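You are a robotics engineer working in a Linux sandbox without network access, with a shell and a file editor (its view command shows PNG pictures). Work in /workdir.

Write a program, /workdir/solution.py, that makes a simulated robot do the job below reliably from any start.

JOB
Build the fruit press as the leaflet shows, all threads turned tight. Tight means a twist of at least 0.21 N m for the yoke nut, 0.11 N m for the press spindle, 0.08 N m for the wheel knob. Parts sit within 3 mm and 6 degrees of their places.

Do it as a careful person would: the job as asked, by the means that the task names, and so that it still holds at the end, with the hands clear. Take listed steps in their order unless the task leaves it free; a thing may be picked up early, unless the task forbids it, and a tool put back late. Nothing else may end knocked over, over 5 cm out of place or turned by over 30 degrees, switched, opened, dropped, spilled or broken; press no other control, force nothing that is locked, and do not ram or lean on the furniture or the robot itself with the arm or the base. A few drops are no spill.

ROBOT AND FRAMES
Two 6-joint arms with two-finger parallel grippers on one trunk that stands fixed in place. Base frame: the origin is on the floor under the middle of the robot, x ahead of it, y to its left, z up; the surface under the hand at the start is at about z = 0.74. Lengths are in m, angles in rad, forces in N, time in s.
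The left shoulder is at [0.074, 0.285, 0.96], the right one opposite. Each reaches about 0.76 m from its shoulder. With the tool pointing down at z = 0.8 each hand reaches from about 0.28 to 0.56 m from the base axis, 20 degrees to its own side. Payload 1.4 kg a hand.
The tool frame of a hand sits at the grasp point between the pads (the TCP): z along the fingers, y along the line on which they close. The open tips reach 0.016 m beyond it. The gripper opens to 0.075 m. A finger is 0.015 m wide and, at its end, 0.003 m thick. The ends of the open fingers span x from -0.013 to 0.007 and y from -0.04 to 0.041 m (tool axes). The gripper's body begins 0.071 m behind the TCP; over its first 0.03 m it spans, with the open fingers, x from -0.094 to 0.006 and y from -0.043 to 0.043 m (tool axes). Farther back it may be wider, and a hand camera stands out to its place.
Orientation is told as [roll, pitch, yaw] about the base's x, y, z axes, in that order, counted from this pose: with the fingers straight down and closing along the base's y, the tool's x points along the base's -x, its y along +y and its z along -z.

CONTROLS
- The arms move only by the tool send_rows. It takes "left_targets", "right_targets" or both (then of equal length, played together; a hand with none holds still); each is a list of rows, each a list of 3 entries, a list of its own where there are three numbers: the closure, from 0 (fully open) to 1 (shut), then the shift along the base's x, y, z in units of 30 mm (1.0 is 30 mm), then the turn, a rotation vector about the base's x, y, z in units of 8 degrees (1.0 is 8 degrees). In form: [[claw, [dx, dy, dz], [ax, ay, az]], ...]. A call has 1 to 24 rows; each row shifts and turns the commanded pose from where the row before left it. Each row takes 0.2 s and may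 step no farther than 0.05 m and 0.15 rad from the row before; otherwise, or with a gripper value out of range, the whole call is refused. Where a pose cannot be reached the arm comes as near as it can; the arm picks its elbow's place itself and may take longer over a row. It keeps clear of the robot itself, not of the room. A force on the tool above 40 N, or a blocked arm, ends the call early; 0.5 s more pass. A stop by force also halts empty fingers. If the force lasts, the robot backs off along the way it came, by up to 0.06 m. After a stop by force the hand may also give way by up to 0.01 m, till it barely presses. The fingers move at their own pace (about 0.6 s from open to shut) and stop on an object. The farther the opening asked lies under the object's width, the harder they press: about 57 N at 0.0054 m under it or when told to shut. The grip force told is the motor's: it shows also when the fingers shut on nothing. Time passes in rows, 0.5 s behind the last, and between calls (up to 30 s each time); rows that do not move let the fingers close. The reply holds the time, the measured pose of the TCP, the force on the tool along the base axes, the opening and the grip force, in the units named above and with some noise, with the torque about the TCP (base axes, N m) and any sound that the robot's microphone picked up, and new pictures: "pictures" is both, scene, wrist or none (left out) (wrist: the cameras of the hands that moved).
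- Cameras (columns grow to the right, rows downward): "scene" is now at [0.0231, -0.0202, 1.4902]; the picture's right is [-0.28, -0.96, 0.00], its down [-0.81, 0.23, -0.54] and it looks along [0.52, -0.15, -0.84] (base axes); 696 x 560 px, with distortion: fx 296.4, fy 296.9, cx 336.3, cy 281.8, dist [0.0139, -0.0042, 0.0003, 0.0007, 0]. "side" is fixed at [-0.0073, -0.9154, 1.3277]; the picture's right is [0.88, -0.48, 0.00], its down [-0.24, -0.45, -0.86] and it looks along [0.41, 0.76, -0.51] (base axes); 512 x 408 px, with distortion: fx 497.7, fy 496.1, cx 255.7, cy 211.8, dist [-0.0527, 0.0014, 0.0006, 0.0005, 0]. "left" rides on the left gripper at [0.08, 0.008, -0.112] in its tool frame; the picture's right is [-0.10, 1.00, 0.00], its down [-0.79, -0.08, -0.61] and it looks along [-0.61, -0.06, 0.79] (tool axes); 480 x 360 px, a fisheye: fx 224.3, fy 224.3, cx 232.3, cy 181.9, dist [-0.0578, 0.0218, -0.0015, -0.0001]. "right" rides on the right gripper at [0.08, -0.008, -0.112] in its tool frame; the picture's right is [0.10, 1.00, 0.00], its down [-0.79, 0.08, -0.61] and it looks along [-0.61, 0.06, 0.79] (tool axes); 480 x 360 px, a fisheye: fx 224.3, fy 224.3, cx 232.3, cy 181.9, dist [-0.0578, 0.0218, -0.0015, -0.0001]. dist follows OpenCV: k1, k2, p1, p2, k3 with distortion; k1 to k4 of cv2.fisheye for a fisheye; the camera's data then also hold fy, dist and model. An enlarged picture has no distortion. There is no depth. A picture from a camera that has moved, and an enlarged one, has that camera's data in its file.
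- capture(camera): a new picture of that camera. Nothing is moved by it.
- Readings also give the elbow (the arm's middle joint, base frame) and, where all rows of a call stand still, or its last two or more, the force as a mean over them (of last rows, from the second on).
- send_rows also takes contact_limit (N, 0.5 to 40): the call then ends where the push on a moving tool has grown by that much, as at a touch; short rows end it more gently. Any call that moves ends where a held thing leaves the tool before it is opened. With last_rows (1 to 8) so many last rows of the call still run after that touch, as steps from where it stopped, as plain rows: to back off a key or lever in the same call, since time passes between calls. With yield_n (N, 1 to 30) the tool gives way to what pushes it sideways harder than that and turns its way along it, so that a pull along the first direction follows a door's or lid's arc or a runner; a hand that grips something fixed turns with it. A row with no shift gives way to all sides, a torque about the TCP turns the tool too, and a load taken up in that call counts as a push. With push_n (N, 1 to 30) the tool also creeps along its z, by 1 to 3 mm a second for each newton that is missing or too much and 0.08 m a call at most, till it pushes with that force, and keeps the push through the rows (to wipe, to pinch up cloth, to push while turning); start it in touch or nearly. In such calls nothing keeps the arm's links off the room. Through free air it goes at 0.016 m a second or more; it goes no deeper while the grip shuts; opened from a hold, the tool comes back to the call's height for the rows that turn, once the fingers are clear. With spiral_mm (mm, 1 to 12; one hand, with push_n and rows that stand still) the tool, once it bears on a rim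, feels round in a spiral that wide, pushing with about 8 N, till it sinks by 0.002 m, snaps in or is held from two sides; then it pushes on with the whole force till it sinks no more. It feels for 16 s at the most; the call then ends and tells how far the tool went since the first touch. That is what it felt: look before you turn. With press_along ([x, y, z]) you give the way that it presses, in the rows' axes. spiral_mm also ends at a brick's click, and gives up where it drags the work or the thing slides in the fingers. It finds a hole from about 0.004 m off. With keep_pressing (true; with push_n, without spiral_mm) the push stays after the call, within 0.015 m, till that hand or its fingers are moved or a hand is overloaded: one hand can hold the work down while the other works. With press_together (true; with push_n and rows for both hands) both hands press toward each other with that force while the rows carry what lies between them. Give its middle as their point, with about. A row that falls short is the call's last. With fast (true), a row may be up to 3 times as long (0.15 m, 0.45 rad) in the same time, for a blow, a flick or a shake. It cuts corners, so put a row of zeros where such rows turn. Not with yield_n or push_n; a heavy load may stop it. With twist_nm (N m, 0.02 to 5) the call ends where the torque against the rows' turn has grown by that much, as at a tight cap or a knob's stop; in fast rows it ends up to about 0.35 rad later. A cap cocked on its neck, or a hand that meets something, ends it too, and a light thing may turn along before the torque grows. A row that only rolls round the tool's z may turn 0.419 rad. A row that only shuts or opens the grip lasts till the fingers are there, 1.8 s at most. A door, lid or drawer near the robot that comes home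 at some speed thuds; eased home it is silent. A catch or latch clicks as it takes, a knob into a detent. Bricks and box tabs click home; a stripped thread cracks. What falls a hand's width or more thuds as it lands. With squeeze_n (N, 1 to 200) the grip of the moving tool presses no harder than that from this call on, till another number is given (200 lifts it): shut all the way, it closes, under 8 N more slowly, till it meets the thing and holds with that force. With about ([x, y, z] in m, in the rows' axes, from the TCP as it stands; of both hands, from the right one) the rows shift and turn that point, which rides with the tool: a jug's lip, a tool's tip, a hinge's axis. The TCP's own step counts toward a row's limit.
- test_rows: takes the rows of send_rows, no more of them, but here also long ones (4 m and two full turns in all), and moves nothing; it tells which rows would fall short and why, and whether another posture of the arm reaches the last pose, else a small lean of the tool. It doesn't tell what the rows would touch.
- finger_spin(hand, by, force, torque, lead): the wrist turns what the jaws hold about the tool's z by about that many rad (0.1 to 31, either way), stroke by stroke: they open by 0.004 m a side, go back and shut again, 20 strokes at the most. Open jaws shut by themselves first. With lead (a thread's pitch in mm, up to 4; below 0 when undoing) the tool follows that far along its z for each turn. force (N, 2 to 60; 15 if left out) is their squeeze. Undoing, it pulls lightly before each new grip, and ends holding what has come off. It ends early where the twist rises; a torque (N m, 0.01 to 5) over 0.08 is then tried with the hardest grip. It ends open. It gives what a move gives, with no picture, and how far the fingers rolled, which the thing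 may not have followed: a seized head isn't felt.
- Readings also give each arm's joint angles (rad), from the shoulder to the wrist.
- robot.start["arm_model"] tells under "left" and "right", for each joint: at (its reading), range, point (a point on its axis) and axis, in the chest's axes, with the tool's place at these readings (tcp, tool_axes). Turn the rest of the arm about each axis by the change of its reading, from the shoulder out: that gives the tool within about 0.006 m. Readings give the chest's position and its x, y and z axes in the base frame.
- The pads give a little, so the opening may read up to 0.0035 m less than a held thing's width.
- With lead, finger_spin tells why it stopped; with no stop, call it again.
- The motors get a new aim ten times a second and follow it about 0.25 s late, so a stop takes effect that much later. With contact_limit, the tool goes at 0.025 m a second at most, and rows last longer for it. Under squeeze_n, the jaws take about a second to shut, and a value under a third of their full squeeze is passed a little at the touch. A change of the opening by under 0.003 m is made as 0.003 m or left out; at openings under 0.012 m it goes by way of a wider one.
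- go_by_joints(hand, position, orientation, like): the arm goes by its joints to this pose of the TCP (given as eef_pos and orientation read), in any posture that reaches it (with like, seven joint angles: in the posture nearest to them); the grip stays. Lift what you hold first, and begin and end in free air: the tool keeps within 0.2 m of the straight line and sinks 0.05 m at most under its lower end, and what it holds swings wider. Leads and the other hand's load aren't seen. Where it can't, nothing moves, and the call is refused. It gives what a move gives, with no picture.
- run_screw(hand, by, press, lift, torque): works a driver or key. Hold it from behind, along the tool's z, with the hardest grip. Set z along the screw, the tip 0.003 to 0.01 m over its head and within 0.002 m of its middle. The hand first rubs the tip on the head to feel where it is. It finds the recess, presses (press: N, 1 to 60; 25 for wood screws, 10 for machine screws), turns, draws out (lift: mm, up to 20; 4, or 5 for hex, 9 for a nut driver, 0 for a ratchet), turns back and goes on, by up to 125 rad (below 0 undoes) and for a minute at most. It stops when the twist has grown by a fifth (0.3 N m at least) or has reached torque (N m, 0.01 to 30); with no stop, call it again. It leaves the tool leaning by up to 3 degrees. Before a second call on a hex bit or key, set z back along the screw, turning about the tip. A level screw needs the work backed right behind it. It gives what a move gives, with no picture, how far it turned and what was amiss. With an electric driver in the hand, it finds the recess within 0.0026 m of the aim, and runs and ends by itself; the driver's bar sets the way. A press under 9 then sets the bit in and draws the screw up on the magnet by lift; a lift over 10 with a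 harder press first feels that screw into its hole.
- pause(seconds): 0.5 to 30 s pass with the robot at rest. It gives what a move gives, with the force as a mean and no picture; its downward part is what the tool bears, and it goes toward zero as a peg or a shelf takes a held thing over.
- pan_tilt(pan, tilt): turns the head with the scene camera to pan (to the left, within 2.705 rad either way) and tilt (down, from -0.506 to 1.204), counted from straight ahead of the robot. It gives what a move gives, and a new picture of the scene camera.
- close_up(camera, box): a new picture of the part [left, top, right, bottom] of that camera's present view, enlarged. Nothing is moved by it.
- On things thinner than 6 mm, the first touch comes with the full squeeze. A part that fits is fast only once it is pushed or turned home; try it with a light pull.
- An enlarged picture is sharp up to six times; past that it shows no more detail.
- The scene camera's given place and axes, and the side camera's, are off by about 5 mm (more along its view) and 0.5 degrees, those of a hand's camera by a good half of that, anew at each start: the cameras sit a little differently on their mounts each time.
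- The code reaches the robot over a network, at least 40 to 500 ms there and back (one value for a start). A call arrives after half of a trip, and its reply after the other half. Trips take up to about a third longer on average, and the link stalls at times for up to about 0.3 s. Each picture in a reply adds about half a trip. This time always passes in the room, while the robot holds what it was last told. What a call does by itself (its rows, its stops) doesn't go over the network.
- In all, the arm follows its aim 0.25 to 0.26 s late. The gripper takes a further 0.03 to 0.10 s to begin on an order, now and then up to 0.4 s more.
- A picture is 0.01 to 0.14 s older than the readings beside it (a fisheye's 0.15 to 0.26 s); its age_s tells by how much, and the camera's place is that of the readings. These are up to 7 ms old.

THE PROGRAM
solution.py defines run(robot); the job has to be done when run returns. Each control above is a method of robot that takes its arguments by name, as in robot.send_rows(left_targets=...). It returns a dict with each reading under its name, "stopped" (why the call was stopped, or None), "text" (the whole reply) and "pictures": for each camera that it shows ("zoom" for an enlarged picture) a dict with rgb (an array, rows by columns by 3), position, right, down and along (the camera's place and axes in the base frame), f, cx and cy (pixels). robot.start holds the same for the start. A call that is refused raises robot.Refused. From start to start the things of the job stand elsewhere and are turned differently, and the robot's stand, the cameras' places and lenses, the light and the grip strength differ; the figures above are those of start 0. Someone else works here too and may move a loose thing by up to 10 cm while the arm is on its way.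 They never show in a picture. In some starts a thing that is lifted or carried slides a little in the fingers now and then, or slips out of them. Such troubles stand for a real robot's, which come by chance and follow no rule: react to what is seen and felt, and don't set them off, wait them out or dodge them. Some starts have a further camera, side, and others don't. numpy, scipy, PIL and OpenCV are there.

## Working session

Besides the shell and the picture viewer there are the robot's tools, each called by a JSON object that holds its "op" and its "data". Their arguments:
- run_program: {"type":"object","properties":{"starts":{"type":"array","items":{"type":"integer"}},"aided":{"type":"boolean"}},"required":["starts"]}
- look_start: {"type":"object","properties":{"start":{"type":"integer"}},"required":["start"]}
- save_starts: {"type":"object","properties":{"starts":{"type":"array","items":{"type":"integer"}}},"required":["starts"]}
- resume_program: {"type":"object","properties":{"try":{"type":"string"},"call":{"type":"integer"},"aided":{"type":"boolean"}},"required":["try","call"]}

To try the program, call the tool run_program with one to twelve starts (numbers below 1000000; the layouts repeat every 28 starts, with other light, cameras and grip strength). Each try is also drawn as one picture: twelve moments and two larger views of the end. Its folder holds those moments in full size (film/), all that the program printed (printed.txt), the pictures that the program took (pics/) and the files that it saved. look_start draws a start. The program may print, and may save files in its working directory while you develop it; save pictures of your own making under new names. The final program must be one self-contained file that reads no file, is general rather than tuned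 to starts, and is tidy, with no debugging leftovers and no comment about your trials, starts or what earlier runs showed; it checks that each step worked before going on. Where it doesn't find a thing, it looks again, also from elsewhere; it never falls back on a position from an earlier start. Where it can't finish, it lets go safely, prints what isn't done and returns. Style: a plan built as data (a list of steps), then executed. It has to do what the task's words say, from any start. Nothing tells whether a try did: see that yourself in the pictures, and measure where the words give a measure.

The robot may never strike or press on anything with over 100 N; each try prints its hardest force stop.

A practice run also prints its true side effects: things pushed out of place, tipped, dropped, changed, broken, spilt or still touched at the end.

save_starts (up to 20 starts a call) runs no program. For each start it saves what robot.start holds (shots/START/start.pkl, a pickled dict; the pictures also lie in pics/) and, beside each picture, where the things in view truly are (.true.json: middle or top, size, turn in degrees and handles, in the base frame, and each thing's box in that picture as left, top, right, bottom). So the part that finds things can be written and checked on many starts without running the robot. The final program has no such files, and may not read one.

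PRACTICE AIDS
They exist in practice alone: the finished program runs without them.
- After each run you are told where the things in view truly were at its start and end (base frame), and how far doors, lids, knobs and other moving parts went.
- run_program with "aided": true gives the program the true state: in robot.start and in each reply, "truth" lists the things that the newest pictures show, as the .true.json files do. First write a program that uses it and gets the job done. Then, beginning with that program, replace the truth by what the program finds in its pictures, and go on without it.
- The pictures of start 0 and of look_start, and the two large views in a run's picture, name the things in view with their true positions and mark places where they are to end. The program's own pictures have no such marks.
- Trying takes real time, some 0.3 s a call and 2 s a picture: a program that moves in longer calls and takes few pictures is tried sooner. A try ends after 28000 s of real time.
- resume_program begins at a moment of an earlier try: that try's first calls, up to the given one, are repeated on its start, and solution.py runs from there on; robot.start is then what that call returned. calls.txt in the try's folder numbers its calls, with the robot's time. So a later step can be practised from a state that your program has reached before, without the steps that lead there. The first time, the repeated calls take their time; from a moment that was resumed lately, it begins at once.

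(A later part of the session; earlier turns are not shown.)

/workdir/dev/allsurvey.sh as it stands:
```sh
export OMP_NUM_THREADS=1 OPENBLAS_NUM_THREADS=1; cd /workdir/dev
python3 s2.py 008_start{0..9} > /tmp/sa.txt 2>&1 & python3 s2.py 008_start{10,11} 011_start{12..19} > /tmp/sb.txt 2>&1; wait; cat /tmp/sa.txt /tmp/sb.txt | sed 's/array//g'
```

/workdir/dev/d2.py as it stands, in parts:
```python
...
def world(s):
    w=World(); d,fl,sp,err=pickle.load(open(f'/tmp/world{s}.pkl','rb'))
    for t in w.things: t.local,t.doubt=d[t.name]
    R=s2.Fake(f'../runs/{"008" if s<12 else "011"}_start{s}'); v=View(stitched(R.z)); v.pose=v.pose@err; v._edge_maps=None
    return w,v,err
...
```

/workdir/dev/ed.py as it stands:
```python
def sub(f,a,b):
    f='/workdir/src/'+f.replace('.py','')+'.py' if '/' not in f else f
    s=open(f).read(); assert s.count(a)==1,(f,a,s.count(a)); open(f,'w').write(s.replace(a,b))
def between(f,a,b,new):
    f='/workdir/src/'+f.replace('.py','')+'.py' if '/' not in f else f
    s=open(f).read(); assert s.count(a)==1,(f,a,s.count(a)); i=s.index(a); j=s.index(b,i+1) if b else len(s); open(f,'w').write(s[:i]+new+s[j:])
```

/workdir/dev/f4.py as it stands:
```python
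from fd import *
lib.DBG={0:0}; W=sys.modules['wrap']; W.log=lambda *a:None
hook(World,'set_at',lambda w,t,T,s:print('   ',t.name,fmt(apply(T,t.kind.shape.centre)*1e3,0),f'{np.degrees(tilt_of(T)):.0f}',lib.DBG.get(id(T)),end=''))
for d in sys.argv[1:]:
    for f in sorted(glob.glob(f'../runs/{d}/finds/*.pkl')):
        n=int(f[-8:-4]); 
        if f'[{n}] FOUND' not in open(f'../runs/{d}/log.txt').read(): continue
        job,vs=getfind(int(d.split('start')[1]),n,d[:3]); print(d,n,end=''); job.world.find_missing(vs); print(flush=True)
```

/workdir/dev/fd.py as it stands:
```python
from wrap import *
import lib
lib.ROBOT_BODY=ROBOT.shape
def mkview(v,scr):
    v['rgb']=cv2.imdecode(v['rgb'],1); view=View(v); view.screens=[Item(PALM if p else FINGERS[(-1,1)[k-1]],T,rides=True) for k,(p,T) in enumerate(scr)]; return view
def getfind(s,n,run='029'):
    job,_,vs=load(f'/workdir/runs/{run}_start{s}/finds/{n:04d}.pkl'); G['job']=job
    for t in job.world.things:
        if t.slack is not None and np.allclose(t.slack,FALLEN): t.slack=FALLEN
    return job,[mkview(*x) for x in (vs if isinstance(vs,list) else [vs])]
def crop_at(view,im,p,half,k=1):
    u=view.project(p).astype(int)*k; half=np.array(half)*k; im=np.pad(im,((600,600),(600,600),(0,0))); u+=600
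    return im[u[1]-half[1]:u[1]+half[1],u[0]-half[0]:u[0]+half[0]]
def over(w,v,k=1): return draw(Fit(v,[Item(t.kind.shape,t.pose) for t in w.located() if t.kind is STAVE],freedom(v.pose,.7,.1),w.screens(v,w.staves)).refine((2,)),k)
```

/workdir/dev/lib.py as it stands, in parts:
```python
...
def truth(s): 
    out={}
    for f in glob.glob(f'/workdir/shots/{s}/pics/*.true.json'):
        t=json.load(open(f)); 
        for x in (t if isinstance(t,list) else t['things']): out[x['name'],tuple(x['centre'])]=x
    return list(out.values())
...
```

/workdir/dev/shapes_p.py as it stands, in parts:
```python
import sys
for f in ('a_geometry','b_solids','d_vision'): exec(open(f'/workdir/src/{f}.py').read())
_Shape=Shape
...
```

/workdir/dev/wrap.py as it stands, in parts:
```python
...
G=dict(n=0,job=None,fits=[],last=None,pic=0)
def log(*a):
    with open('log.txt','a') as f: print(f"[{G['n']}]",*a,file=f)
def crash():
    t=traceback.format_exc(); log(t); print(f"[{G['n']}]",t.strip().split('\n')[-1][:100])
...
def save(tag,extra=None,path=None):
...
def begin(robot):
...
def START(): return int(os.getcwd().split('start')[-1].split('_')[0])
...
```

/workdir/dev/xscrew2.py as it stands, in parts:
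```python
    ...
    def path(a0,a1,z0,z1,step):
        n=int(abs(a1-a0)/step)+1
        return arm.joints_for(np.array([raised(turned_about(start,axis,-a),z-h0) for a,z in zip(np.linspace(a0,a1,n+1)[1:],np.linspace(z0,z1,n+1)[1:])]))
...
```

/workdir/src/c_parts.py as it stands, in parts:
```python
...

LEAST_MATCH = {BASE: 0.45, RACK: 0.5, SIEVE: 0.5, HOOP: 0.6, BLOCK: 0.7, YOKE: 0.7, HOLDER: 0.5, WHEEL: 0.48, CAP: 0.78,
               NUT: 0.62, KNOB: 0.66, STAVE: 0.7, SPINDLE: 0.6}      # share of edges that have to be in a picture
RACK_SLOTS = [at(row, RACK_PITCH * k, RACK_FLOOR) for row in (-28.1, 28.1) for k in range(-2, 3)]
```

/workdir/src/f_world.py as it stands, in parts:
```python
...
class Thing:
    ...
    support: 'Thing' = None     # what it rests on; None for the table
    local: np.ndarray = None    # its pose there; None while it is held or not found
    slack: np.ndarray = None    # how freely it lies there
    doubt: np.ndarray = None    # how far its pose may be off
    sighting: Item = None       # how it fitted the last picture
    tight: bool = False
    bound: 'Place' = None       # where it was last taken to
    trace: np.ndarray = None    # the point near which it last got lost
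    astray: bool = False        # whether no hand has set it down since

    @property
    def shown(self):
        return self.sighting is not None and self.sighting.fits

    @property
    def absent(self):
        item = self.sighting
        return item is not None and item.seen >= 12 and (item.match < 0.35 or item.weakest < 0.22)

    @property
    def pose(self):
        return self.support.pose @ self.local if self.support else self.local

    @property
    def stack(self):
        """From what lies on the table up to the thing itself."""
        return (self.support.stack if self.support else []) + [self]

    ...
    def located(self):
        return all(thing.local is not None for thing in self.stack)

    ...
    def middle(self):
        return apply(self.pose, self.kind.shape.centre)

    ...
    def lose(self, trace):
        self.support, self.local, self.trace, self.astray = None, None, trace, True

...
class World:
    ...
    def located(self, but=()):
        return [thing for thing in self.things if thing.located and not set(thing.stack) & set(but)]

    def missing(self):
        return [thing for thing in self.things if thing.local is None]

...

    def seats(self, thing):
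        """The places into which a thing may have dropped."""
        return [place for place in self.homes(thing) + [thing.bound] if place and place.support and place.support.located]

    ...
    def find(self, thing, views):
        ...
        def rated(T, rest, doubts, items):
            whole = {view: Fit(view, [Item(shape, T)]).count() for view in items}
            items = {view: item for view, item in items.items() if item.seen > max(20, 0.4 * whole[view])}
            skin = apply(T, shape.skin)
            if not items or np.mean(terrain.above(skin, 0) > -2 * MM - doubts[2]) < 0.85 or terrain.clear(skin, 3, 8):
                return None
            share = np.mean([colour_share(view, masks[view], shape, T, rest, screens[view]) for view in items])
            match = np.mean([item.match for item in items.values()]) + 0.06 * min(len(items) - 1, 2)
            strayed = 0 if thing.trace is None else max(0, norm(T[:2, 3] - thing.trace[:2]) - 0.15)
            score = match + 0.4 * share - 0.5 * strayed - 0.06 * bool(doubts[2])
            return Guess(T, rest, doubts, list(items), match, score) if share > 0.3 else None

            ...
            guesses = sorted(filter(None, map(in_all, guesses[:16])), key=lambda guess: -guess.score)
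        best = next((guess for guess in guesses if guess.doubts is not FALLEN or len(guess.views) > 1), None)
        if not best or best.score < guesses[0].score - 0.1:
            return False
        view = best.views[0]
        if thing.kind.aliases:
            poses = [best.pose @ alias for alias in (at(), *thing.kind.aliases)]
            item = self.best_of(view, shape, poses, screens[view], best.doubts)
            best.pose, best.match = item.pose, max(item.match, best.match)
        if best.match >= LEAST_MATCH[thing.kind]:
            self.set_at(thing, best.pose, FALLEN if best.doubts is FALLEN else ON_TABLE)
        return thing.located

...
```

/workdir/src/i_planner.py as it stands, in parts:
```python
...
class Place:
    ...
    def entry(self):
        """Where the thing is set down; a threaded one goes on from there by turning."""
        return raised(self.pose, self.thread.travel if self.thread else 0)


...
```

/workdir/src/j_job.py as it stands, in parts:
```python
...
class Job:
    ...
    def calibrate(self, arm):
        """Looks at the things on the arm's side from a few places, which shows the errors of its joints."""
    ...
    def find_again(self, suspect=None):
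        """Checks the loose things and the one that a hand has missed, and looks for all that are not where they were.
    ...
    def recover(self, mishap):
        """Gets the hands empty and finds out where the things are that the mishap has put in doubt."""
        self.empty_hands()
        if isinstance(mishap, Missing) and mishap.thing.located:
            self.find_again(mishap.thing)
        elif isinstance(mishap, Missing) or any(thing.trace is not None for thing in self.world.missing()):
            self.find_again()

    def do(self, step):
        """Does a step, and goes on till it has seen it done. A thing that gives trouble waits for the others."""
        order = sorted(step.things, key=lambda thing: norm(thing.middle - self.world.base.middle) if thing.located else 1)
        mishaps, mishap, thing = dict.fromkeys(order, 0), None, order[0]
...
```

View /workdir/v/a.png

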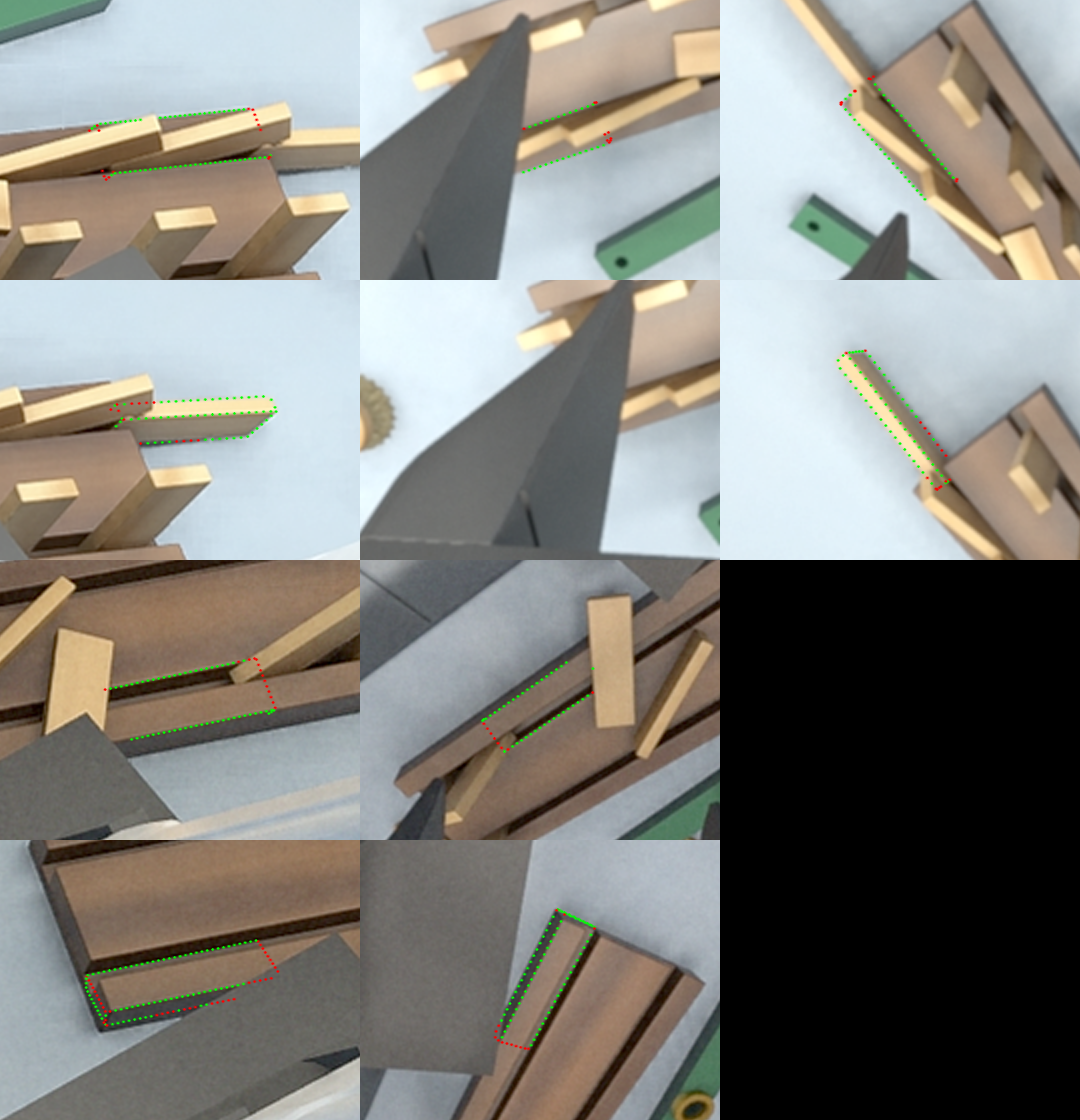

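```bash
cd /workdir/dev; export OMP_NUM_THREADS=1 OPENBLAS_NUM_THREADS=1; cat > e_.py <<'E'
from ed import *
sub('d_vision','''    @property
    def fits(self):''','''    @property
    def quality(self):
        return (self.match + self.weakest) / 2

    @property
    def fits(self):''')
sub('f_world',"match = np.mean([item.match for item in items.values()])","match = np.mean([item.quality for item in items.values()])")
sub('f_world',"item.pose, max(item.match, best.match)","item.pose, max(item.quality, best.match)")
sub('c_parts',"CAP: 0.78,","CAP: 0.74,")
sub('c_parts',"STAVE: 0.7,","STAVE: 0.73,")
sub('j_job','''        if isinstance(mishap, Missing) and mishap.thing.located:
            self.find_again(mishap.thing)
        elif isinstance(mishap, Missing) or any(thing.trace is not None for thing in self.world.missing()):
            self.find_again()
''','''        if isinstance(mishap, Missing) and mishap.thing.located:
            self.find_again(mishap.thing)
        elif isinstance(mishap, Missing):
            self.world.suspect_elsewhere(mishap.thing.stack[0])
            self.find_again()
        elif any(thing.trace is not None for thing in self.world.missing()):
            self.find_again()
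''')
sub('f_world','''    def seats(self, thing):''','''    def suspect_elsewhere(self, thing):
        """After a vain search for a lost thing: the next is where it was bound for, or far from where it was sought."""
        if thing.trace is not None:
            thing.sought += (thing.trace,)
            spots = [seat.entry[:3, 3] for seat in self.seats(thing) if seat is thing.bound]
            thing.trace = max(spots + [other.middle for other in self.located()],
                              key=lambda spot: min(0.15, *(norm((spot - trace)[:2]) for trace in thing.sought)))

    def seats(self, thing):''')
sub('f_world','''    astray: bool = False  ''','''    sought: tuple = ()          # the points near which it was sought in vain
    astray: bool = False  ''')
sub('f_world',"self.support, self.local, self.trace, self.astray = None, None, trace, True","self.support, self.local, self.trace, self.sought, self.astray = None, None, trace, (), True")
E
python3 e_.py; sed -i 's/lib.DBG={0:0}; //; s/lib.DBG.get(id(T)),//' f4.py; (python3 f4.py 034_start33 034_start36 > /tmp/fa.txt 2>&1 & python3 f4.py 032_start0 032_start2 032_start3 033_start0 033_start12 034_start35 > /tmp/fb.txt 2>&1; wait); cat /tmp/fa.txt /tmp/fb.txt | cut -c1-160
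```

```text
034_start33 58    stave 1 (377 -518 742) 90
034_start33 79    stave 6 (231 -482 774) 90
034_start33 120    stave 7 (190 -488 775) 88
034_start33 123    stave 9 (167 -596 785) 26
034_start33 144    stave 3 (354 -600 743) 90
034_start33 184
034_start33 225    stave 5 (316 -678 747) 89
034_start33 228    stave 10 (188 -695 743) 91
034_start33 462
034_start33 525
034_start33 540
034_start33 567
034_start33 583
034_start36 36    thrust cap (319 -298 748) 0
034_start36 73    knob (389 -60 747) 0
034_start36 102    press block (463 -326 782) 0
034_start36 120    press block (494 -329 782) 0
034_start36 158    spindle (391 -453 802) 0
032_start0 209    yoke (436 -393 752) 0
032_start0 223    yoke (429 -479 752) 0
032_start2 80    stave 10 (326 -275 747) 88
032_start2 119    stave 6 (233 -414 766) 90    stave 7 (218 -482 774) 66
032_start2 122
032_start3 134    first nut (400 -31 748) 0
033_start0 473    second nut (398 79 748) 0
033_start0 487    second nut (450 57 748) 0
033_start0 536    second nut (487 236 756) 93
033_start12 38    hand wheel (166 492 746) 0
034_start35 68    knob (392 -133 747) 0
```

```bash
cd /workdir; cat > dev/sol_survey.py <<'E'
import sys
sys.path.insert(0,'/workdir/dev')
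from drop import *
def run(robot):
    try:
        job,_=begin(robot); w=job.world; n=G['n']
        first=' '.join(f'{t.name.split()[-1][:3]}{t.sighting.quality*100:.0f}' for t in w.things[:13] if t.sighting and t.sighting.seen>12)
        for a in job.arms: job.calibrate(a)
        log('SURVEY',n,[t.name for t in w.missing()],first)
        for t in truth(START()%28):
            d,o=min((norm(o.middle[:2]-t['centre'][:2]),o.name) for o in w.located())
            if d>.022: log('OFF',t['name'],t['centre'],o,round(d*1e3))
        save('end')
    except Exception: crash()
E
cp dev/sol_survey.py solution.py; cd dev; export OMP_NUM_THREADS=1 OPENBLAS_NUM_THREADS=1; sh allsurvey.sh | cut -c1-60 | grep -v "missing \[\]"
```

```text
5 5 missing ['rack', 'stave 1', 'stave 2', 'stave 3', 'stave
7 5 missing ['thrust cap', 'second nut', 'knob'] base89 rack
8 5 missing ['rack', 'yoke', 'stave 1', 'stave 2', 'stave 3'
12 8 missing ['hand wheel'] base88 rack88 siev79 hoop82 bloc
14 6 missing ['rack', 'stave 1', 'stave 2', 'stave 3', 'stav
18 8 missing ['rack', 'yoke', 'stave 1', 'stave 2', 'stave 3
```

{"op": "run_program", "data": {"starts": [28,29,32,34,37,38,40,42,43,45,46,47]}}

```text
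start 28: the program ran to its end; ended at 56 s after 26 calls; force stops 0; side effects: none; picture: runs/036_start28/film.png
truly, at the start (base frame, m): press base middle [0.521, -0.126, 0.826], turned -106.0 degrees; sieve base middle [0.468, 0.095, 0.749], turned 91.0 degrees; beech stave middle [0.324, -0.293, 0.786], turned -19.0 degrees; beech stave middle [0.306, -0.345, 0.786], turned -19.0 degrees; beech stave middle [0.289, -0.397, 0.786], turned -19.0 degrees; beech stave middle [0.271, -0.449, 0.786], turned -19.0 degrees; beech stave middle [0.254, -0.501, 0.786], turned -19.0 degrees; beech stave middle [0.377, -0.311, 0.786], turned -19.0 degrees; beech stave middle [0.359, -0.363, 0.786], turned -19.0 degrees; beech stave middle [0.342, -0.415, 0.786], turned -19.0 degrees; beech stave middle [0.324, -0.467, 0.786], turned -19.0 degrees; beech stave middle [0.307, -0.519, 0.786], turned -19.0 degrees; top hoop middle [0.692, 0.064, 0.747], turned -122.0 degrees; press block middle [0.55, -0.335, 0.782], turned -47.0 degrees; thrust cap middle [0.349, -0.192, 0.748], turned -121.0 degrees; press yoke middle [0.438, -0.398, 0.752], turned -99.0 degrees
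truly, at the end (base frame, m): press base middle [0.521, -0.126, 0.826], turned -106.0 degrees; sieve base middle [0.468, 0.095, 0.749], turned 91.0 degrees; beech stave middle [0.324, -0.293, 0.786], turned -19.0 degrees; beech stave middle [0.306, -0.345, 0.786], turned -19.0 degrees; beech stave middle [0.289, -0.397, 0.786], turned -19.0 degrees; beech stave middle [0.271, -0.449, 0.786], turned -19.0 degrees; beech stave middle [0.254, -0.501, 0.786], turned -19.0 degrees; beech stave middle [0.377, -0.311, 0.786], turned -19.0 degrees; beech stave middle [0.359, -0.363, 0.786], turned -19.0 degrees; beech stave middle [0.342, -0.415, 0.786], turned -19.0 degrees; beech stave middle [0.324, -0.467, 0.786], turned -19.0 degrees; beech stave middle [0.307, -0.519, 0.786], turned -19.0 degrees; top hoop middle [0.692, 0.064, 0.747], turned -122.0 degrees; press block middle [0.55, -0.335, 0.782], turned -47.0 degrees; thrust cap middle [0.349, -0.192, 0.748], turned -121.0 degrees; press yoke middle [0.438, -0.398, 0.752], turned -99.0 degrees

start 29: the program ran to its end; ended at 42 s after 26 calls; force stops 0; side effects: none; picture: runs/036_start29/film.png
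truly, at the start (base frame, m): press base middle [0.449, -0.215, 0.826], turned -100.0 degrees; sieve base middle [0.427, 0.054, 0.749], turned -83.0 degrees; beech stave middle [0.217, -0.398, 0.786], turned -20.0 degrees; beech stave middle [0.198, -0.449, 0.786], turned -20.0 degrees; beech stave middle [0.179, -0.501, 0.786], turned -20.0 degrees; beech stave middle [0.159, -0.552, 0.786], turned -20.0 degrees; beech stave middle [0.14, -0.604, 0.786], turned -20.0 degrees; beech stave middle [0.269, -0.417, 0.786], turned -20.0 degrees; beech stave middle [0.25, -0.469, 0.786], turned -20.0 degrees; beech stave middle [0.231, -0.52, 0.786], turned -20.0 degrees; beech stave middle [0.212, -0.572, 0.786], turned -20.0 degrees; beech stave middle [0.193, -0.623, 0.786], turned -20.0 degrees; top hoop middle [0.675, 0.004, 0.747], turned -78.0 degrees; press block middle [0.503, -0.428, 0.782], turned 110.0 degrees; thrust cap middle [0.21, -0.287, 0.748], turned -113.0 degrees; press yoke middle [0.316, -0.471, 0.752], turned -93.0 degrees
truly, at the end (base frame, m): press base middle [0.449, -0.215, 0.826], turned -100.0 degrees; sieve base middle [0.427, 0.054, 0.749], turned -83.0 degrees; beech stave middle [0.217, -0.398, 0.786], turned -20.0 degrees; beech stave middle [0.198, -0.449, 0.786], turned -20.0 degrees; beech stave middle [0.179, -0.501, 0.786], turned -20.0 degrees; beech stave middle [0.159, -0.552, 0.786], turned -20.0 degrees; beech stave middle [0.14, -0.604, 0.786], turned -20.0 degrees; beech stave middle [0.269, -0.417, 0.786], turned -20.0 degrees; beech stave middle [0.25, -0.469, 0.786], turned -20.0 degrees; beech stave middle [0.231, -0.52, 0.786], turned -20.0 degrees; beech stave middle [0.212, -0.572, 0.786], turned -20.0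 degrees; beech stave middle [0.193, -0.623, 0.786], turned -20.0 degrees; top hoop middle [0.675, 0.004, 0.747], turned -78.0 degrees; press block middle [0.503, -0.428, 0.782], turned 110.0 degrees; thrust cap middle [0.21, -0.287, 0.748], turned -113.0 degrees; press yoke middle [0.316, -0.471, 0.752], turned -93.0 degrees

start 32: the program ran to its end; ended at 45 s after 26 calls; force stops 0; side effects: none; picture: runs/036_start32/film.png
truly, at the start (base frame, m): press base middle [0.532, -0.061, 0.826], turned -89.0 degrees; sieve base middle [0.529, 0.166, 0.749], turned -152.0 degrees; beech stave middle [0.325, -0.225, 0.786], turned -19.0 degrees; beech stave middle [0.307, -0.277, 0.786], turned -19.0 degrees; beech stave middle [0.289, -0.329, 0.786], turned -19.0 degrees; beech stave middle [0.271, -0.381, 0.786], turned -19.0 degrees; beech stave middle [0.253, -0.433, 0.786], turned -19.0 degrees; beech stave middle [0.378, -0.243, 0.786], turned -19.0 degrees; beech stave middle [0.36, -0.295, 0.786], turned -19.0 degrees; beech stave middle [0.342, -0.347, 0.786], turned -19.0 degrees; beech stave middle [0.324, -0.399, 0.786], turned -19.0 degrees; beech stave middle [0.306, -0.451, 0.786], turned -19.0 degrees; top hoop middle [0.716, 0.146, 0.747], turned 106.0 degrees; press block middle [0.601, -0.389, 0.782], turned 121.0 degrees; thrust cap middle [0.561, -0.485, 0.748], turned -174.0 degrees; press yoke middle [0.416, -0.298, 0.752], turned -96.0 degrees
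truly, at the end (base frame, m): press base middle [0.532, -0.061, 0.826], turned -89.0 degrees; sieve base middle [0.529, 0.166, 0.749], turned -152.0 degrees; beech stave middle [0.325, -0.225, 0.786], turned -19.0 degrees; beech stave middle [0.307, -0.277, 0.786], turned -19.0 degrees; beech stave middle [0.289, -0.329, 0.786], turned -19.0 degrees; beech stave middle [0.271, -0.381, 0.786], turned -19.0 degrees; beech stave middle [0.253, -0.433, 0.786], turned -19.0 degrees; beech stave middle [0.378, -0.243, 0.786], turned -19.0 degrees; beech stave middle [0.36, -0.295, 0.786], turned -19.0 degrees; beech stave middle [0.342, -0.347, 0.786], turned -19.0 degrees; beech stave middle [0.324, -0.399, 0.786], turned -19.0 degrees; beech stave middle [0.306, -0.451, 0.786], turned -19.0 degrees; top hoop middle [0.716, 0.146, 0.747], turned 106.0 degrees; press block middle [0.601, -0.389, 0.782], turned 121.0 degrees; thrust cap middle [0.561, -0.485, 0.748], turned -174.0 degrees; press yoke middle [0.416, -0.298, 0.752], turned -96.0 degrees

start 34: the program ran to its end; ended at 50 s after 24 calls; force stops 0; side effects: none; picture: runs/036_start34/film.png
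truly, at the start (base frame, m): press base middle [0.475, -0.191, 0.826], turned -98.0 degrees; sieve base middle [0.433, 0.027, 0.749], turned -116.0 degrees; beech stave middle [0.289, -0.382, 0.786], turned -22.0 degrees; beech stave middle [0.268, -0.433, 0.786], turned -22.0 degrees; beech stave middle [0.247, -0.484, 0.786], turned -22.0 degrees; beech stave middle [0.226, -0.535, 0.786], turned -22.0 degrees; beech stave middle [0.205, -0.586, 0.786], turned -22.0 degrees; beech stave middle [0.341, -0.404, 0.786], turned -22.0 degrees; beech stave middle [0.32, -0.454, 0.786], turned -22.0 degrees; beech stave middle [0.299, -0.505, 0.786], turned -22.0 degrees; beech stave middle [0.278, -0.556, 0.786], turned -22.0 degrees; beech stave middle [0.257, -0.607, 0.786], turned -22.0 degrees; top hoop middle [0.641, 0.04, 0.747], turned -171.0 degrees; press block middle [0.539, -0.394, 0.782], turned -25.0 degrees; thrust cap middle [0.316, -0.231, 0.748], turned -40.0 degrees; press yoke middle [0.373, -0.422, 0.752], turned -109.0 degrees
truly, at the end (base frame, m): press base middle [0.475, -0.191, 0.826], turned -98.0 degrees; sieve base middle [0.433, 0.027, 0.749], turned -116.0 degrees; beech stave middle [0.289, -0.382, 0.786], turned -22.0 degrees; beech stave middle [0.268, -0.433, 0.786], turned -22.0 degrees; beech stave middle [0.247, -0.484, 0.786], turned -22.0 degrees; beech stave middle [0.226, -0.535, 0.786], turned -22.0 degrees; beech stave middle [0.205, -0.586, 0.786], turned -22.0 degrees; beech stave middle [0.341, -0.404, 0.786], turned -22.0 degrees; beech stave middle [0.32, -0.454, 0.786], turned -22.0 degrees; beech stave middle [0.299, -0.505, 0.786], turned -22.0 degrees; beech stave middle [0.278, -0.556, 0.786], turned -22.0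 degrees; beech stave middle [0.257, -0.607, 0.786], turned -22.0 degrees; top hoop middle [0.641, 0.04, 0.747], turned -171.0 degrees; press block middle [0.539, -0.394, 0.782], turned -25.0 degrees; thrust cap middle [0.316, -0.231, 0.748], turned -40.0 degrees; press yoke middle [0.373, -0.422, 0.752], turned -109.0 degrees

start 37: the program ran to its end; ended at 48 s after 24 calls; force stops 0; side effects: none; picture: runs/036_start37/film.png
truly, at the start (base frame, m): press base middle [0.42, -0.18, 0.826], turned -109.0 degrees; sieve base middle [0.402, 0.053, 0.749], turned -109.0 degrees; beech stave middle [0.225, -0.325, 0.786], turned -19.0 degrees; beech stave middle [0.207, -0.377, 0.786], turned -19.0 degrees; beech stave middle [0.189, -0.429, 0.786], turned -19.0 degrees; beech stave middle [0.171, -0.481, 0.786], turned -19.0 degrees; beech stave middle [0.153, -0.533, 0.786], turned -19.0 degrees; beech stave middle [0.277, -0.343, 0.786], turned -19.0 degrees; beech stave middle [0.26, -0.395, 0.786], turned -19.0 degrees; beech stave middle [0.242, -0.447, 0.786], turned -19.0 degrees; beech stave middle [0.224, -0.499, 0.786], turned -19.0 degrees; beech stave middle [0.206, -0.551, 0.786], turned -19.0 degrees; top hoop middle [0.569, 0.062, 0.747], turned 18.0 degrees; press block middle [0.464, -0.404, 0.782], turned 91.0 degrees; thrust cap middle [0.252, -0.257, 0.748], turned -97.0 degrees; press yoke middle [0.328, -0.458, 0.752], turned -105.0 degrees
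truly, at the end (base frame, m): press base middle [0.42, -0.18, 0.826], turned -109.0 degrees; sieve base middle [0.402, 0.053, 0.749], turned -109.0 degrees; beech stave middle [0.225, -0.325, 0.786], turned -19.0 degrees; beech stave middle [0.207, -0.377, 0.786], turned -19.0 degrees; beech stave middle [0.189, -0.429, 0.786], turned -19.0 degrees; beech stave middle [0.171, -0.481, 0.786], turned -19.0 degrees; beech stave middle [0.153, -0.533, 0.786], turned -19.0 degrees; beech stave middle [0.277, -0.343, 0.786], turned -19.0 degrees; beech stave middle [0.26, -0.395, 0.786], turned -19.0 degrees; beech stave middle [0.242, -0.447, 0.786], turned -19.0 degrees; beech stave middle [0.224, -0.499, 0.786], turned -19.0 degrees; beech stave middle [0.206, -0.551, 0.786], turned -19.0 degrees; top hoop middle [0.569, 0.062, 0.747], turned 18.0 degrees; press block middle [0.464, -0.404, 0.782], turned 91.0 degrees; thrust cap middle [0.252, -0.257, 0.748], turned -97.0 degrees; press yoke middle [0.328, -0.458, 0.752], turned -105.0 degrees

start 38: the program ran to its end; ended at 57 s after 26 calls; force stops 0; side effects: none; picture: runs/036_start38/film.png
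truly, at the start (base frame, m): press base middle [0.47, -0.081, 0.826], turned -109.0 degrees; sieve base middle [0.463, 0.154, 0.749], turned -89.0 degrees; beech stave middle [0.275, -0.225, 0.786], turned -19.0 degrees; beech stave middle [0.257, -0.277, 0.786], turned -19.0 degrees; beech stave middle [0.239, -0.329, 0.786], turned -19.0 degrees; beech stave middle [0.221, -0.381, 0.786], turned -19.0 degrees; beech stave middle [0.203, -0.433, 0.786], turned -19.0 degrees; beech stave middle [0.328, -0.243, 0.786], turned -19.0 degrees; beech stave middle [0.31, -0.295, 0.786], turned -19.0 degrees; beech stave middle [0.292, -0.347, 0.786], turned -19.0 degrees; beech stave middle [0.274, -0.399, 0.786], turned -19.0 degrees; beech stave middle [0.256, -0.451, 0.786], turned -19.0 degrees; top hoop middle [0.669, 0.159, 0.747], turned -27.0 degrees; press block middle [0.546, -0.395, 0.782], turned 69.0 degrees; thrust cap middle [0.263, -0.146, 0.748], turned 118.0 degrees; press yoke middle [0.386, -0.358, 0.752], turned -100.0 degrees
truly, at the end (base frame, m): press base middle [0.47, -0.081, 0.826], turned -109.0 degrees; sieve base middle [0.463, 0.154, 0.749], turned -89.0 degrees; beech stave middle [0.275, -0.225, 0.786], turned -19.0 degrees; beech stave middle [0.257, -0.277, 0.786], turned -19.0 degrees; beech stave middle [0.239, -0.329, 0.786], turned -19.0 degrees; beech stave middle [0.221, -0.381, 0.786], turned -19.0 degrees; beech stave middle [0.203, -0.433, 0.786], turned -19.0 degrees; beech stave middle [0.328, -0.243, 0.786], turned -19.0 degrees; beech stave middle [0.31, -0.295, 0.786], turned -19.0 degrees; beech stave middle [0.292, -0.347, 0.786], turned -19.0 degrees; beech stave middle [0.274, -0.399, 0.786], turned -19.0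 degrees; beech stave middle [0.256, -0.451, 0.786], turned -19.0 degrees; top hoop middle [0.669, 0.159, 0.747], turned -27.0 degrees; press block middle [0.546, -0.395, 0.782], turned 69.0 degrees; thrust cap middle [0.263, -0.146, 0.748], turned 118.0 degrees; press yoke middle [0.386, -0.358, 0.752], turned -100.0 degrees

start 40: the program ran to its end; ended at 49 s after 26 calls; force stops 0; side effects: none; picture: runs/036_start40/film.png
truly, at the start (base frame, m): press base middle [0.466, 0.152, 0.826], turned -51.0 degrees; sieve base middle [0.261, 0.312, 0.749], turned -73.0 degrees; beech stave middle [0.446, -0.133, 0.786], turned 36.0 degrees; beech stave middle [0.478, -0.178, 0.786], turned 36.0 degrees; beech stave middle [0.51, -0.223, 0.786], turned 36.0 degrees; beech stave middle [0.542, -0.267, 0.786], turned 36.0 degrees; beech stave middle [0.574, -0.312, 0.786], turned 36.0 degrees; beech stave middle [0.492, -0.101, 0.786], turned 36.0 degrees; beech stave middle [0.524, -0.145, 0.786], turned 36.0 degrees; beech stave middle [0.556, -0.19, 0.786], turned 36.0 degrees; beech stave middle [0.588, -0.235, 0.786], turned 36.0 degrees; beech stave middle [0.62, -0.28, 0.786], turned 36.0 degrees; top hoop middle [0.417, 0.341, 0.747], turned -64.0 degrees; press block middle [0.658, 0.036, 0.782], turned -59.0 degrees; thrust cap middle [0.4, -0.025, 0.748], turned -52.0 degrees; press yoke middle [0.576, -0.141, 0.752], turned -53.0 degrees
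truly, at the end (base frame, m): press base middle [0.466, 0.152, 0.826], turned -51.0 degrees; sieve base middle [0.261, 0.312, 0.749], turned -73.0 degrees; beech stave middle [0.446, -0.133, 0.786], turned 36.0 degrees; beech stave middle [0.478, -0.178, 0.786], turned 36.0 degrees; beech stave middle [0.51, -0.223, 0.786], turned 36.0 degrees; beech stave middle [0.542, -0.267, 0.786], turned 36.0 degrees; beech stave middle [0.574, -0.312, 0.786], turned 36.0 degrees; beech stave middle [0.492, -0.101, 0.786], turned 36.0 degrees; beech stave middle [0.524, -0.145, 0.786], turned 36.0 degrees; beech stave middle [0.556, -0.19, 0.786], turned 36.0 degrees; beech stave middle [0.588, -0.235, 0.786], turned 36.0 degrees; beech stave middle [0.62, -0.28, 0.786], turned 36.0 degrees; top hoop middle [0.417, 0.341, 0.747], turned -64.0 degrees; press block middle [0.658, 0.036, 0.782], turned -59.0 degrees; thrust cap middle [0.4, -0.025, 0.748], turned -52.0 degrees; press yoke middle [0.576, -0.141, 0.752], turned -53.0 degrees

start 42: the program ran to its end; ended at 41 s after 26 calls; force stops 0; side effects: none; picture: runs/036_start42/film.png
truly, at the start (base frame, m): press base middle [0.47, -0.181, 0.826], turned -109.0 degrees; sieve base middle [0.496, 0.077, 0.749], turned -108.0 degrees; beech stave middle [0.254, -0.374, 0.786], turned -2.0 degrees; beech stave middle [0.252, -0.429, 0.786], turned -2.0 degrees; beech stave middle [0.251, -0.484, 0.786], turned -2.0 degrees; beech stave middle [0.249, -0.539, 0.786], turned -2.0 degrees; beech stave middle [0.248, -0.594, 0.786], turned -2.0 degrees; beech stave middle [0.31, -0.376, 0.786], turned -2.0 degrees; beech stave middle [0.308, -0.431, 0.786], turned -2.0 degrees; beech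 stave middle [0.307, -0.486, 0.786], turned -2.0 degrees; beech stave middle [0.305, -0.54, 0.786], turned -2.0 degrees; beech stave middle [0.304, -0.595, 0.786], turned -2.0 degrees; top hoop middle [0.617, -0.026, 0.747], turned -121.0 degrees; press block middle [0.544, -0.39, 0.782], turned -5.0 degrees; thrust cap middle [0.255, -0.302, 0.748], turned 174.0 degrees; press yoke middle [0.375, -0.47, 0.752], turned -95.0 degrees
truly, at the end (base frame, m): press base middle [0.47, -0.181, 0.826], turned -109.0 degrees; sieve base middle [0.496, 0.077, 0.749], turned -108.0 degrees; beech stave middle [0.254, -0.374, 0.786], turned -2.0 degrees; beech stave middle [0.252, -0.429, 0.786], turned -2.0 degrees; beech stave middle [0.251, -0.484, 0.786], turned -2.0 degrees; beech stave middle [0.249, -0.539, 0.786], turned -2.0 degrees; beech stave middle [0.248, -0.594, 0.786], turned -2.0 degrees; beech stave middle [0.31, -0.376, 0.786], turned -2.0 degrees; beech stave middle [0.308, -0.431, 0.786], turned -2.0 degrees; beech stave middle [0.307, -0.486, 0.786], turned -2.0 degrees; beech stave middle [0.305, -0.54, 0.786], turned -2.0 degrees; beech stave middle [0.304, -0.595, 0.786], turned -2.0 degrees; top hoop middle [0.617, -0.026, 0.747], turned -121.0 degrees; press block middle [0.544, -0.39, 0.782], turned -5.0 degrees; thrust cap middle [0.255, -0.302, 0.748], turned 174.0 degrees; press yoke middle [0.375, -0.47, 0.752], turned -95.0 degrees

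start 43: the program ran to its end; ended at 46 s after 26 calls; force stops 0; side effects: none; picture: runs/036_start43/film.png
truly, at the start (base frame, m): press base middle [0.47, -0.081, 0.826], turned -109.0 degrees; sieve base middle [0.421, 0.15, 0.749], turned 99.0 degrees; beech stave middle [0.275, -0.225, 0.786], turned -19.0 degrees; beech stave middle [0.257, -0.277, 0.786], turned -19.0 degrees; beech stave middle [0.239, -0.329, 0.786], turned -19.0 degrees; beech stave middle [0.221, -0.381, 0.786], turned -19.0 degrees; beech stave middle [0.203, -0.433, 0.786], turned -19.0 degrees; beech stave middle [0.328, -0.243, 0.786], turned -19.0 degrees; beech stave middle [0.31, -0.295, 0.786], turned -19.0 degrees; beech stave middle [0.292, -0.347, 0.786], turned -19.0 degrees; beech stave middle [0.274, -0.399, 0.786], turned -19.0 degrees; beech stave middle [0.256, -0.451, 0.786], turned -19.0 degrees; top hoop middle [0.597, 0.102, 0.747], turned -120.0 degrees; press block middle [0.539, -0.285, 0.782], turned 14.0 degrees; thrust cap middle [0.305, -0.134, 0.748], turned 171.0 degrees; press yoke middle [0.384, -0.343, 0.752], turned -96.0 degrees
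truly, at the end (base frame, m): press base middle [0.47, -0.081, 0.826], turned -109.0 degrees; sieve base middle [0.421, 0.15, 0.749], turned 99.0 degrees; beech stave middle [0.275, -0.225, 0.786], turned -19.0 degrees; beech stave middle [0.257, -0.277, 0.786], turned -19.0 degrees; beech stave middle [0.239, -0.329, 0.786], turned -19.0 degrees; beech stave middle [0.221, -0.381, 0.786], turned -19.0 degrees; beech stave middle [0.203, -0.433, 0.786], turned -19.0 degrees; beech stave middle [0.328, -0.243, 0.786], turned -19.0 degrees; beech stave middle [0.31, -0.295, 0.786], turned -19.0 degrees; beech stave middle [0.292, -0.347, 0.786], turned -19.0 degrees; beech stave middle [0.274, -0.399, 0.786], turned -19.0 degrees; beech stave middle [0.256, -0.451, 0.786], turned -19.0 degrees; top hoop middle [0.597, 0.102, 0.747], turned -120.0 degrees; press block middle [0.539, -0.285, 0.782], turned 14.0 degrees; thrust cap middle [0.305, -0.134, 0.748], turned 171.0 degrees; press yoke middle [0.384, -0.343, 0.752], turned -96.0 degrees

start 45: the program ran to its end; ended at 46 s after 26 calls; force stops 0; side effects: none; picture: runs/036_start45/film.png
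truly, at the start (base frame, m): press base middle [0.477, -0.128, 0.826], turned -110.0 degrees; sieve base middle [0.476, 0.115, 0.749], turned -114.0 degrees; beech stave middle [0.262, -0.336, 0.786], turned -13.0 degrees; beech stave middle [0.25, -0.39, 0.786], turned -13.0 degrees; beech stave middle [0.237, -0.443, 0.786], turned -13.0 degrees; beech stave middle [0.225, -0.497, 0.786], turned -13.0 degrees; beech stave middle [0.212, -0.55, 0.786], turned -13.0 degrees; beech stave middle [0.317, -0.349, 0.786], turned -13.0 degrees; beech stave middle [0.305, -0.402, 0.786], turned -13.0 degrees; beech stave middle [0.292, -0.456, 0.786], turned -13.0 degrees; beech stave middle [0.279, -0.51, 0.786], turned -13.0 degrees; beech stave middle [0.267, -0.563, 0.786], turned -13.0 degrees; top hoop middle [0.586, 0.046, 0.747], turned -109.0 degrees; press block middle [0.562, -0.359, 0.782], turned 116.0 degrees; thrust cap middle [0.243, -0.22, 0.748], turned 34.0 degrees; press yoke middle [0.374, -0.408, 0.752], turned -106.0 degrees
truly, at the end (base frame, m): press base middle [0.477, -0.128, 0.826], turned -110.0 degrees; sieve base middle [0.476, 0.115, 0.749], turned -114.0 degrees; beech stave middle [0.262, -0.336, 0.786], turned -13.0 degrees; beech stave middle [0.25, -0.39, 0.786], turned -13.0 degrees; beech stave middle [0.237, -0.443, 0.786], turned -13.0 degrees; beech stave middle [0.225, -0.497, 0.786], turned -13.0 degrees; beech stave middle [0.212, -0.55, 0.786], turned -13.0 degrees; beech stave middle [0.317, -0.349, 0.786], turned -13.0 degrees; beech stave middle [0.305, -0.402, 0.786], turned -13.0 degrees; beech stave middle [0.292, -0.456, 0.786], turned -13.0 degrees; beech stave middle [0.279, -0.51, 0.786], turned -13.0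 degrees; beech stave middle [0.267, -0.563, 0.786], turned -13.0 degrees; top hoop middle [0.586, 0.046, 0.747], turned -109.0 degrees; press block middle [0.562, -0.359, 0.782], turned 116.0 degrees; thrust cap middle [0.243, -0.22, 0.748], turned 34.0 degrees; press yoke middle [0.374, -0.408, 0.752], turned -106.0 degrees

start 46: the program ran to its end; ended at 41 s after 22 calls; force stops 0; side effects: none; picture: runs/036_start46/film.png
truly, at the start (base frame, m): press base middle [0.469, -0.177, 0.826], turned -104.0 degrees; sieve base middle [0.48, 0.072, 0.749], turned -86.0 degrees; beech stave middle [0.273, -0.338, 0.786], turned -15.0 degrees; beech stave middle [0.259, -0.391, 0.786], turned -15.0 degrees; beech stave middle [0.245, -0.445, 0.786], turned -15.0 degrees; beech stave middle [0.23, -0.498, 0.786], turned -15.0 degrees; beech stave middle [0.216, -0.551, 0.786], turned -15.0 degrees; beech stave middle [0.327, -0.353, 0.786], turned -15.0 degrees; beech stave middle [0.313, -0.406, 0.786], turned -15.0 degrees; beech stave middle [0.299, -0.459, 0.786], turned -15.0 degrees; beech stave middle [0.284, -0.512, 0.786], turned -15.0 degrees; beech stave middle [0.27, -0.565, 0.786], turned -15.0 degrees; top hoop middle [0.586, -0.004, 0.747], turned -109.0 degrees; press block middle [0.56, -0.442, 0.782], turned 34.0 degrees; thrust cap middle [0.302, -0.244, 0.748], turned -103.0 degrees; press yoke middle [0.365, -0.471, 0.752], turned -99.0 degrees
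truly, at the end (base frame, m): press base middle [0.469, -0.177, 0.826], turned -104.0 degrees; sieve base middle [0.48, 0.072, 0.749], turned -86.0 degrees; beech stave middle [0.273, -0.338, 0.786], turned -15.0 degrees; beech stave middle [0.259, -0.391, 0.786], turned -15.0 degrees; beech stave middle [0.245, -0.445, 0.786], turned -15.0 degrees; beech stave middle [0.23, -0.498, 0.786], turned -15.0 degrees; beech stave middle [0.216, -0.551, 0.786], turned -15.0 degrees; beech stave middle [0.327, -0.353, 0.786], turned -15.0 degrees; beech stave middle [0.313, -0.406, 0.786], turned -15.0 degrees; beech stave middle [0.299, -0.459, 0.786], turned -15.0 degrees; beech stave middle [0.284, -0.512, 0.786], turned -15.0 degrees; beech stave middle [0.27, -0.565, 0.786], turned -15.0 degrees; top hoop middle [0.586, -0.004, 0.747], turned -109.0 degrees; press block middle [0.56, -0.442, 0.782], turned 34.0 degrees; thrust cap middle [0.302, -0.244, 0.748], turned -103.0 degrees; press yoke middle [0.365, -0.471, 0.752], turned -99.0 degrees

start 47: the program ran to its end; ended at 53 s after 26 calls; force stops 0; side effects: none; picture: runs/036_start47/film.png
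truly, at the start (base frame, m): press base middle [0.483, -0.181, 0.826], turned -101.0 degrees; sieve base middle [0.452, 0.065, 0.749], turned -135.0 degrees; beech stave middle [0.274, -0.325, 0.786], turned -19.0 degrees; beech stave middle [0.256, -0.377, 0.786], turned -19.0 degrees; beech stave middle [0.239, -0.429, 0.786], turned -19.0 degrees; beech stave middle [0.221, -0.481, 0.786], turned -19.0 degrees; beech stave middle [0.203, -0.533, 0.786], turned -19.0 degrees; beech stave middle [0.327, -0.343, 0.786], turned -19.0 degrees; beech stave middle [0.309, -0.395, 0.786], turned -19.0 degrees; beech stave middle [0.291, -0.447, 0.786], turned -19.0 degrees; beech stave middle [0.274, -0.499, 0.786], turned -19.0 degrees; beech stave middle [0.256, -0.551, 0.786], turned -19.0 degrees; top hoop middle [0.685, 0.034, 0.747], turned -171.0 degrees; press block middle [0.467, -0.405, 0.782], turned 9.0 degrees; thrust cap middle [0.308, -0.25, 0.748], turned -42.0 degrees; press yoke middle [0.353, -0.443, 0.752], turned -96.0 degrees
truly, at the end (base frame, m): press base middle [0.483, -0.181, 0.826], turned -101.0 degrees; sieve base middle [0.452, 0.065, 0.749], turned -135.0 degrees; beech stave middle [0.274, -0.325, 0.786], turned -19.0 degrees; beech stave middle [0.256, -0.377, 0.786], turned -19.0 degrees; beech stave middle [0.239, -0.429, 0.786], turned -19.0 degrees; beech stave middle [0.221, -0.481, 0.786], turned -19.0 degrees; beech stave middle [0.203, -0.533, 0.786], turned -19.0 degrees; beech stave middle [0.327, -0.343, 0.786], turned -19.0 degrees; beech stave middle [0.309, -0.395, 0.786], turned -19.0 degrees; beech stave middle [0.291, -0.447, 0.786], turned -19.0 degrees; beech stave middle [0.274, -0.499, 0.786], turned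 -19.0 degrees; beech stave middle [0.256, -0.551, 0.786], turned -19.0 degrees; top hoop middle [0.685, 0.034, 0.747], turned -171.0 degrees; press block middle [0.467, -0.405, 0.782], turned 9.0 degrees; thrust cap middle [0.308, -0.25, 0.748], turned -42.0 degrees; press yoke middle [0.353, -0.443, 0.752], turned -96.0 degrees
```

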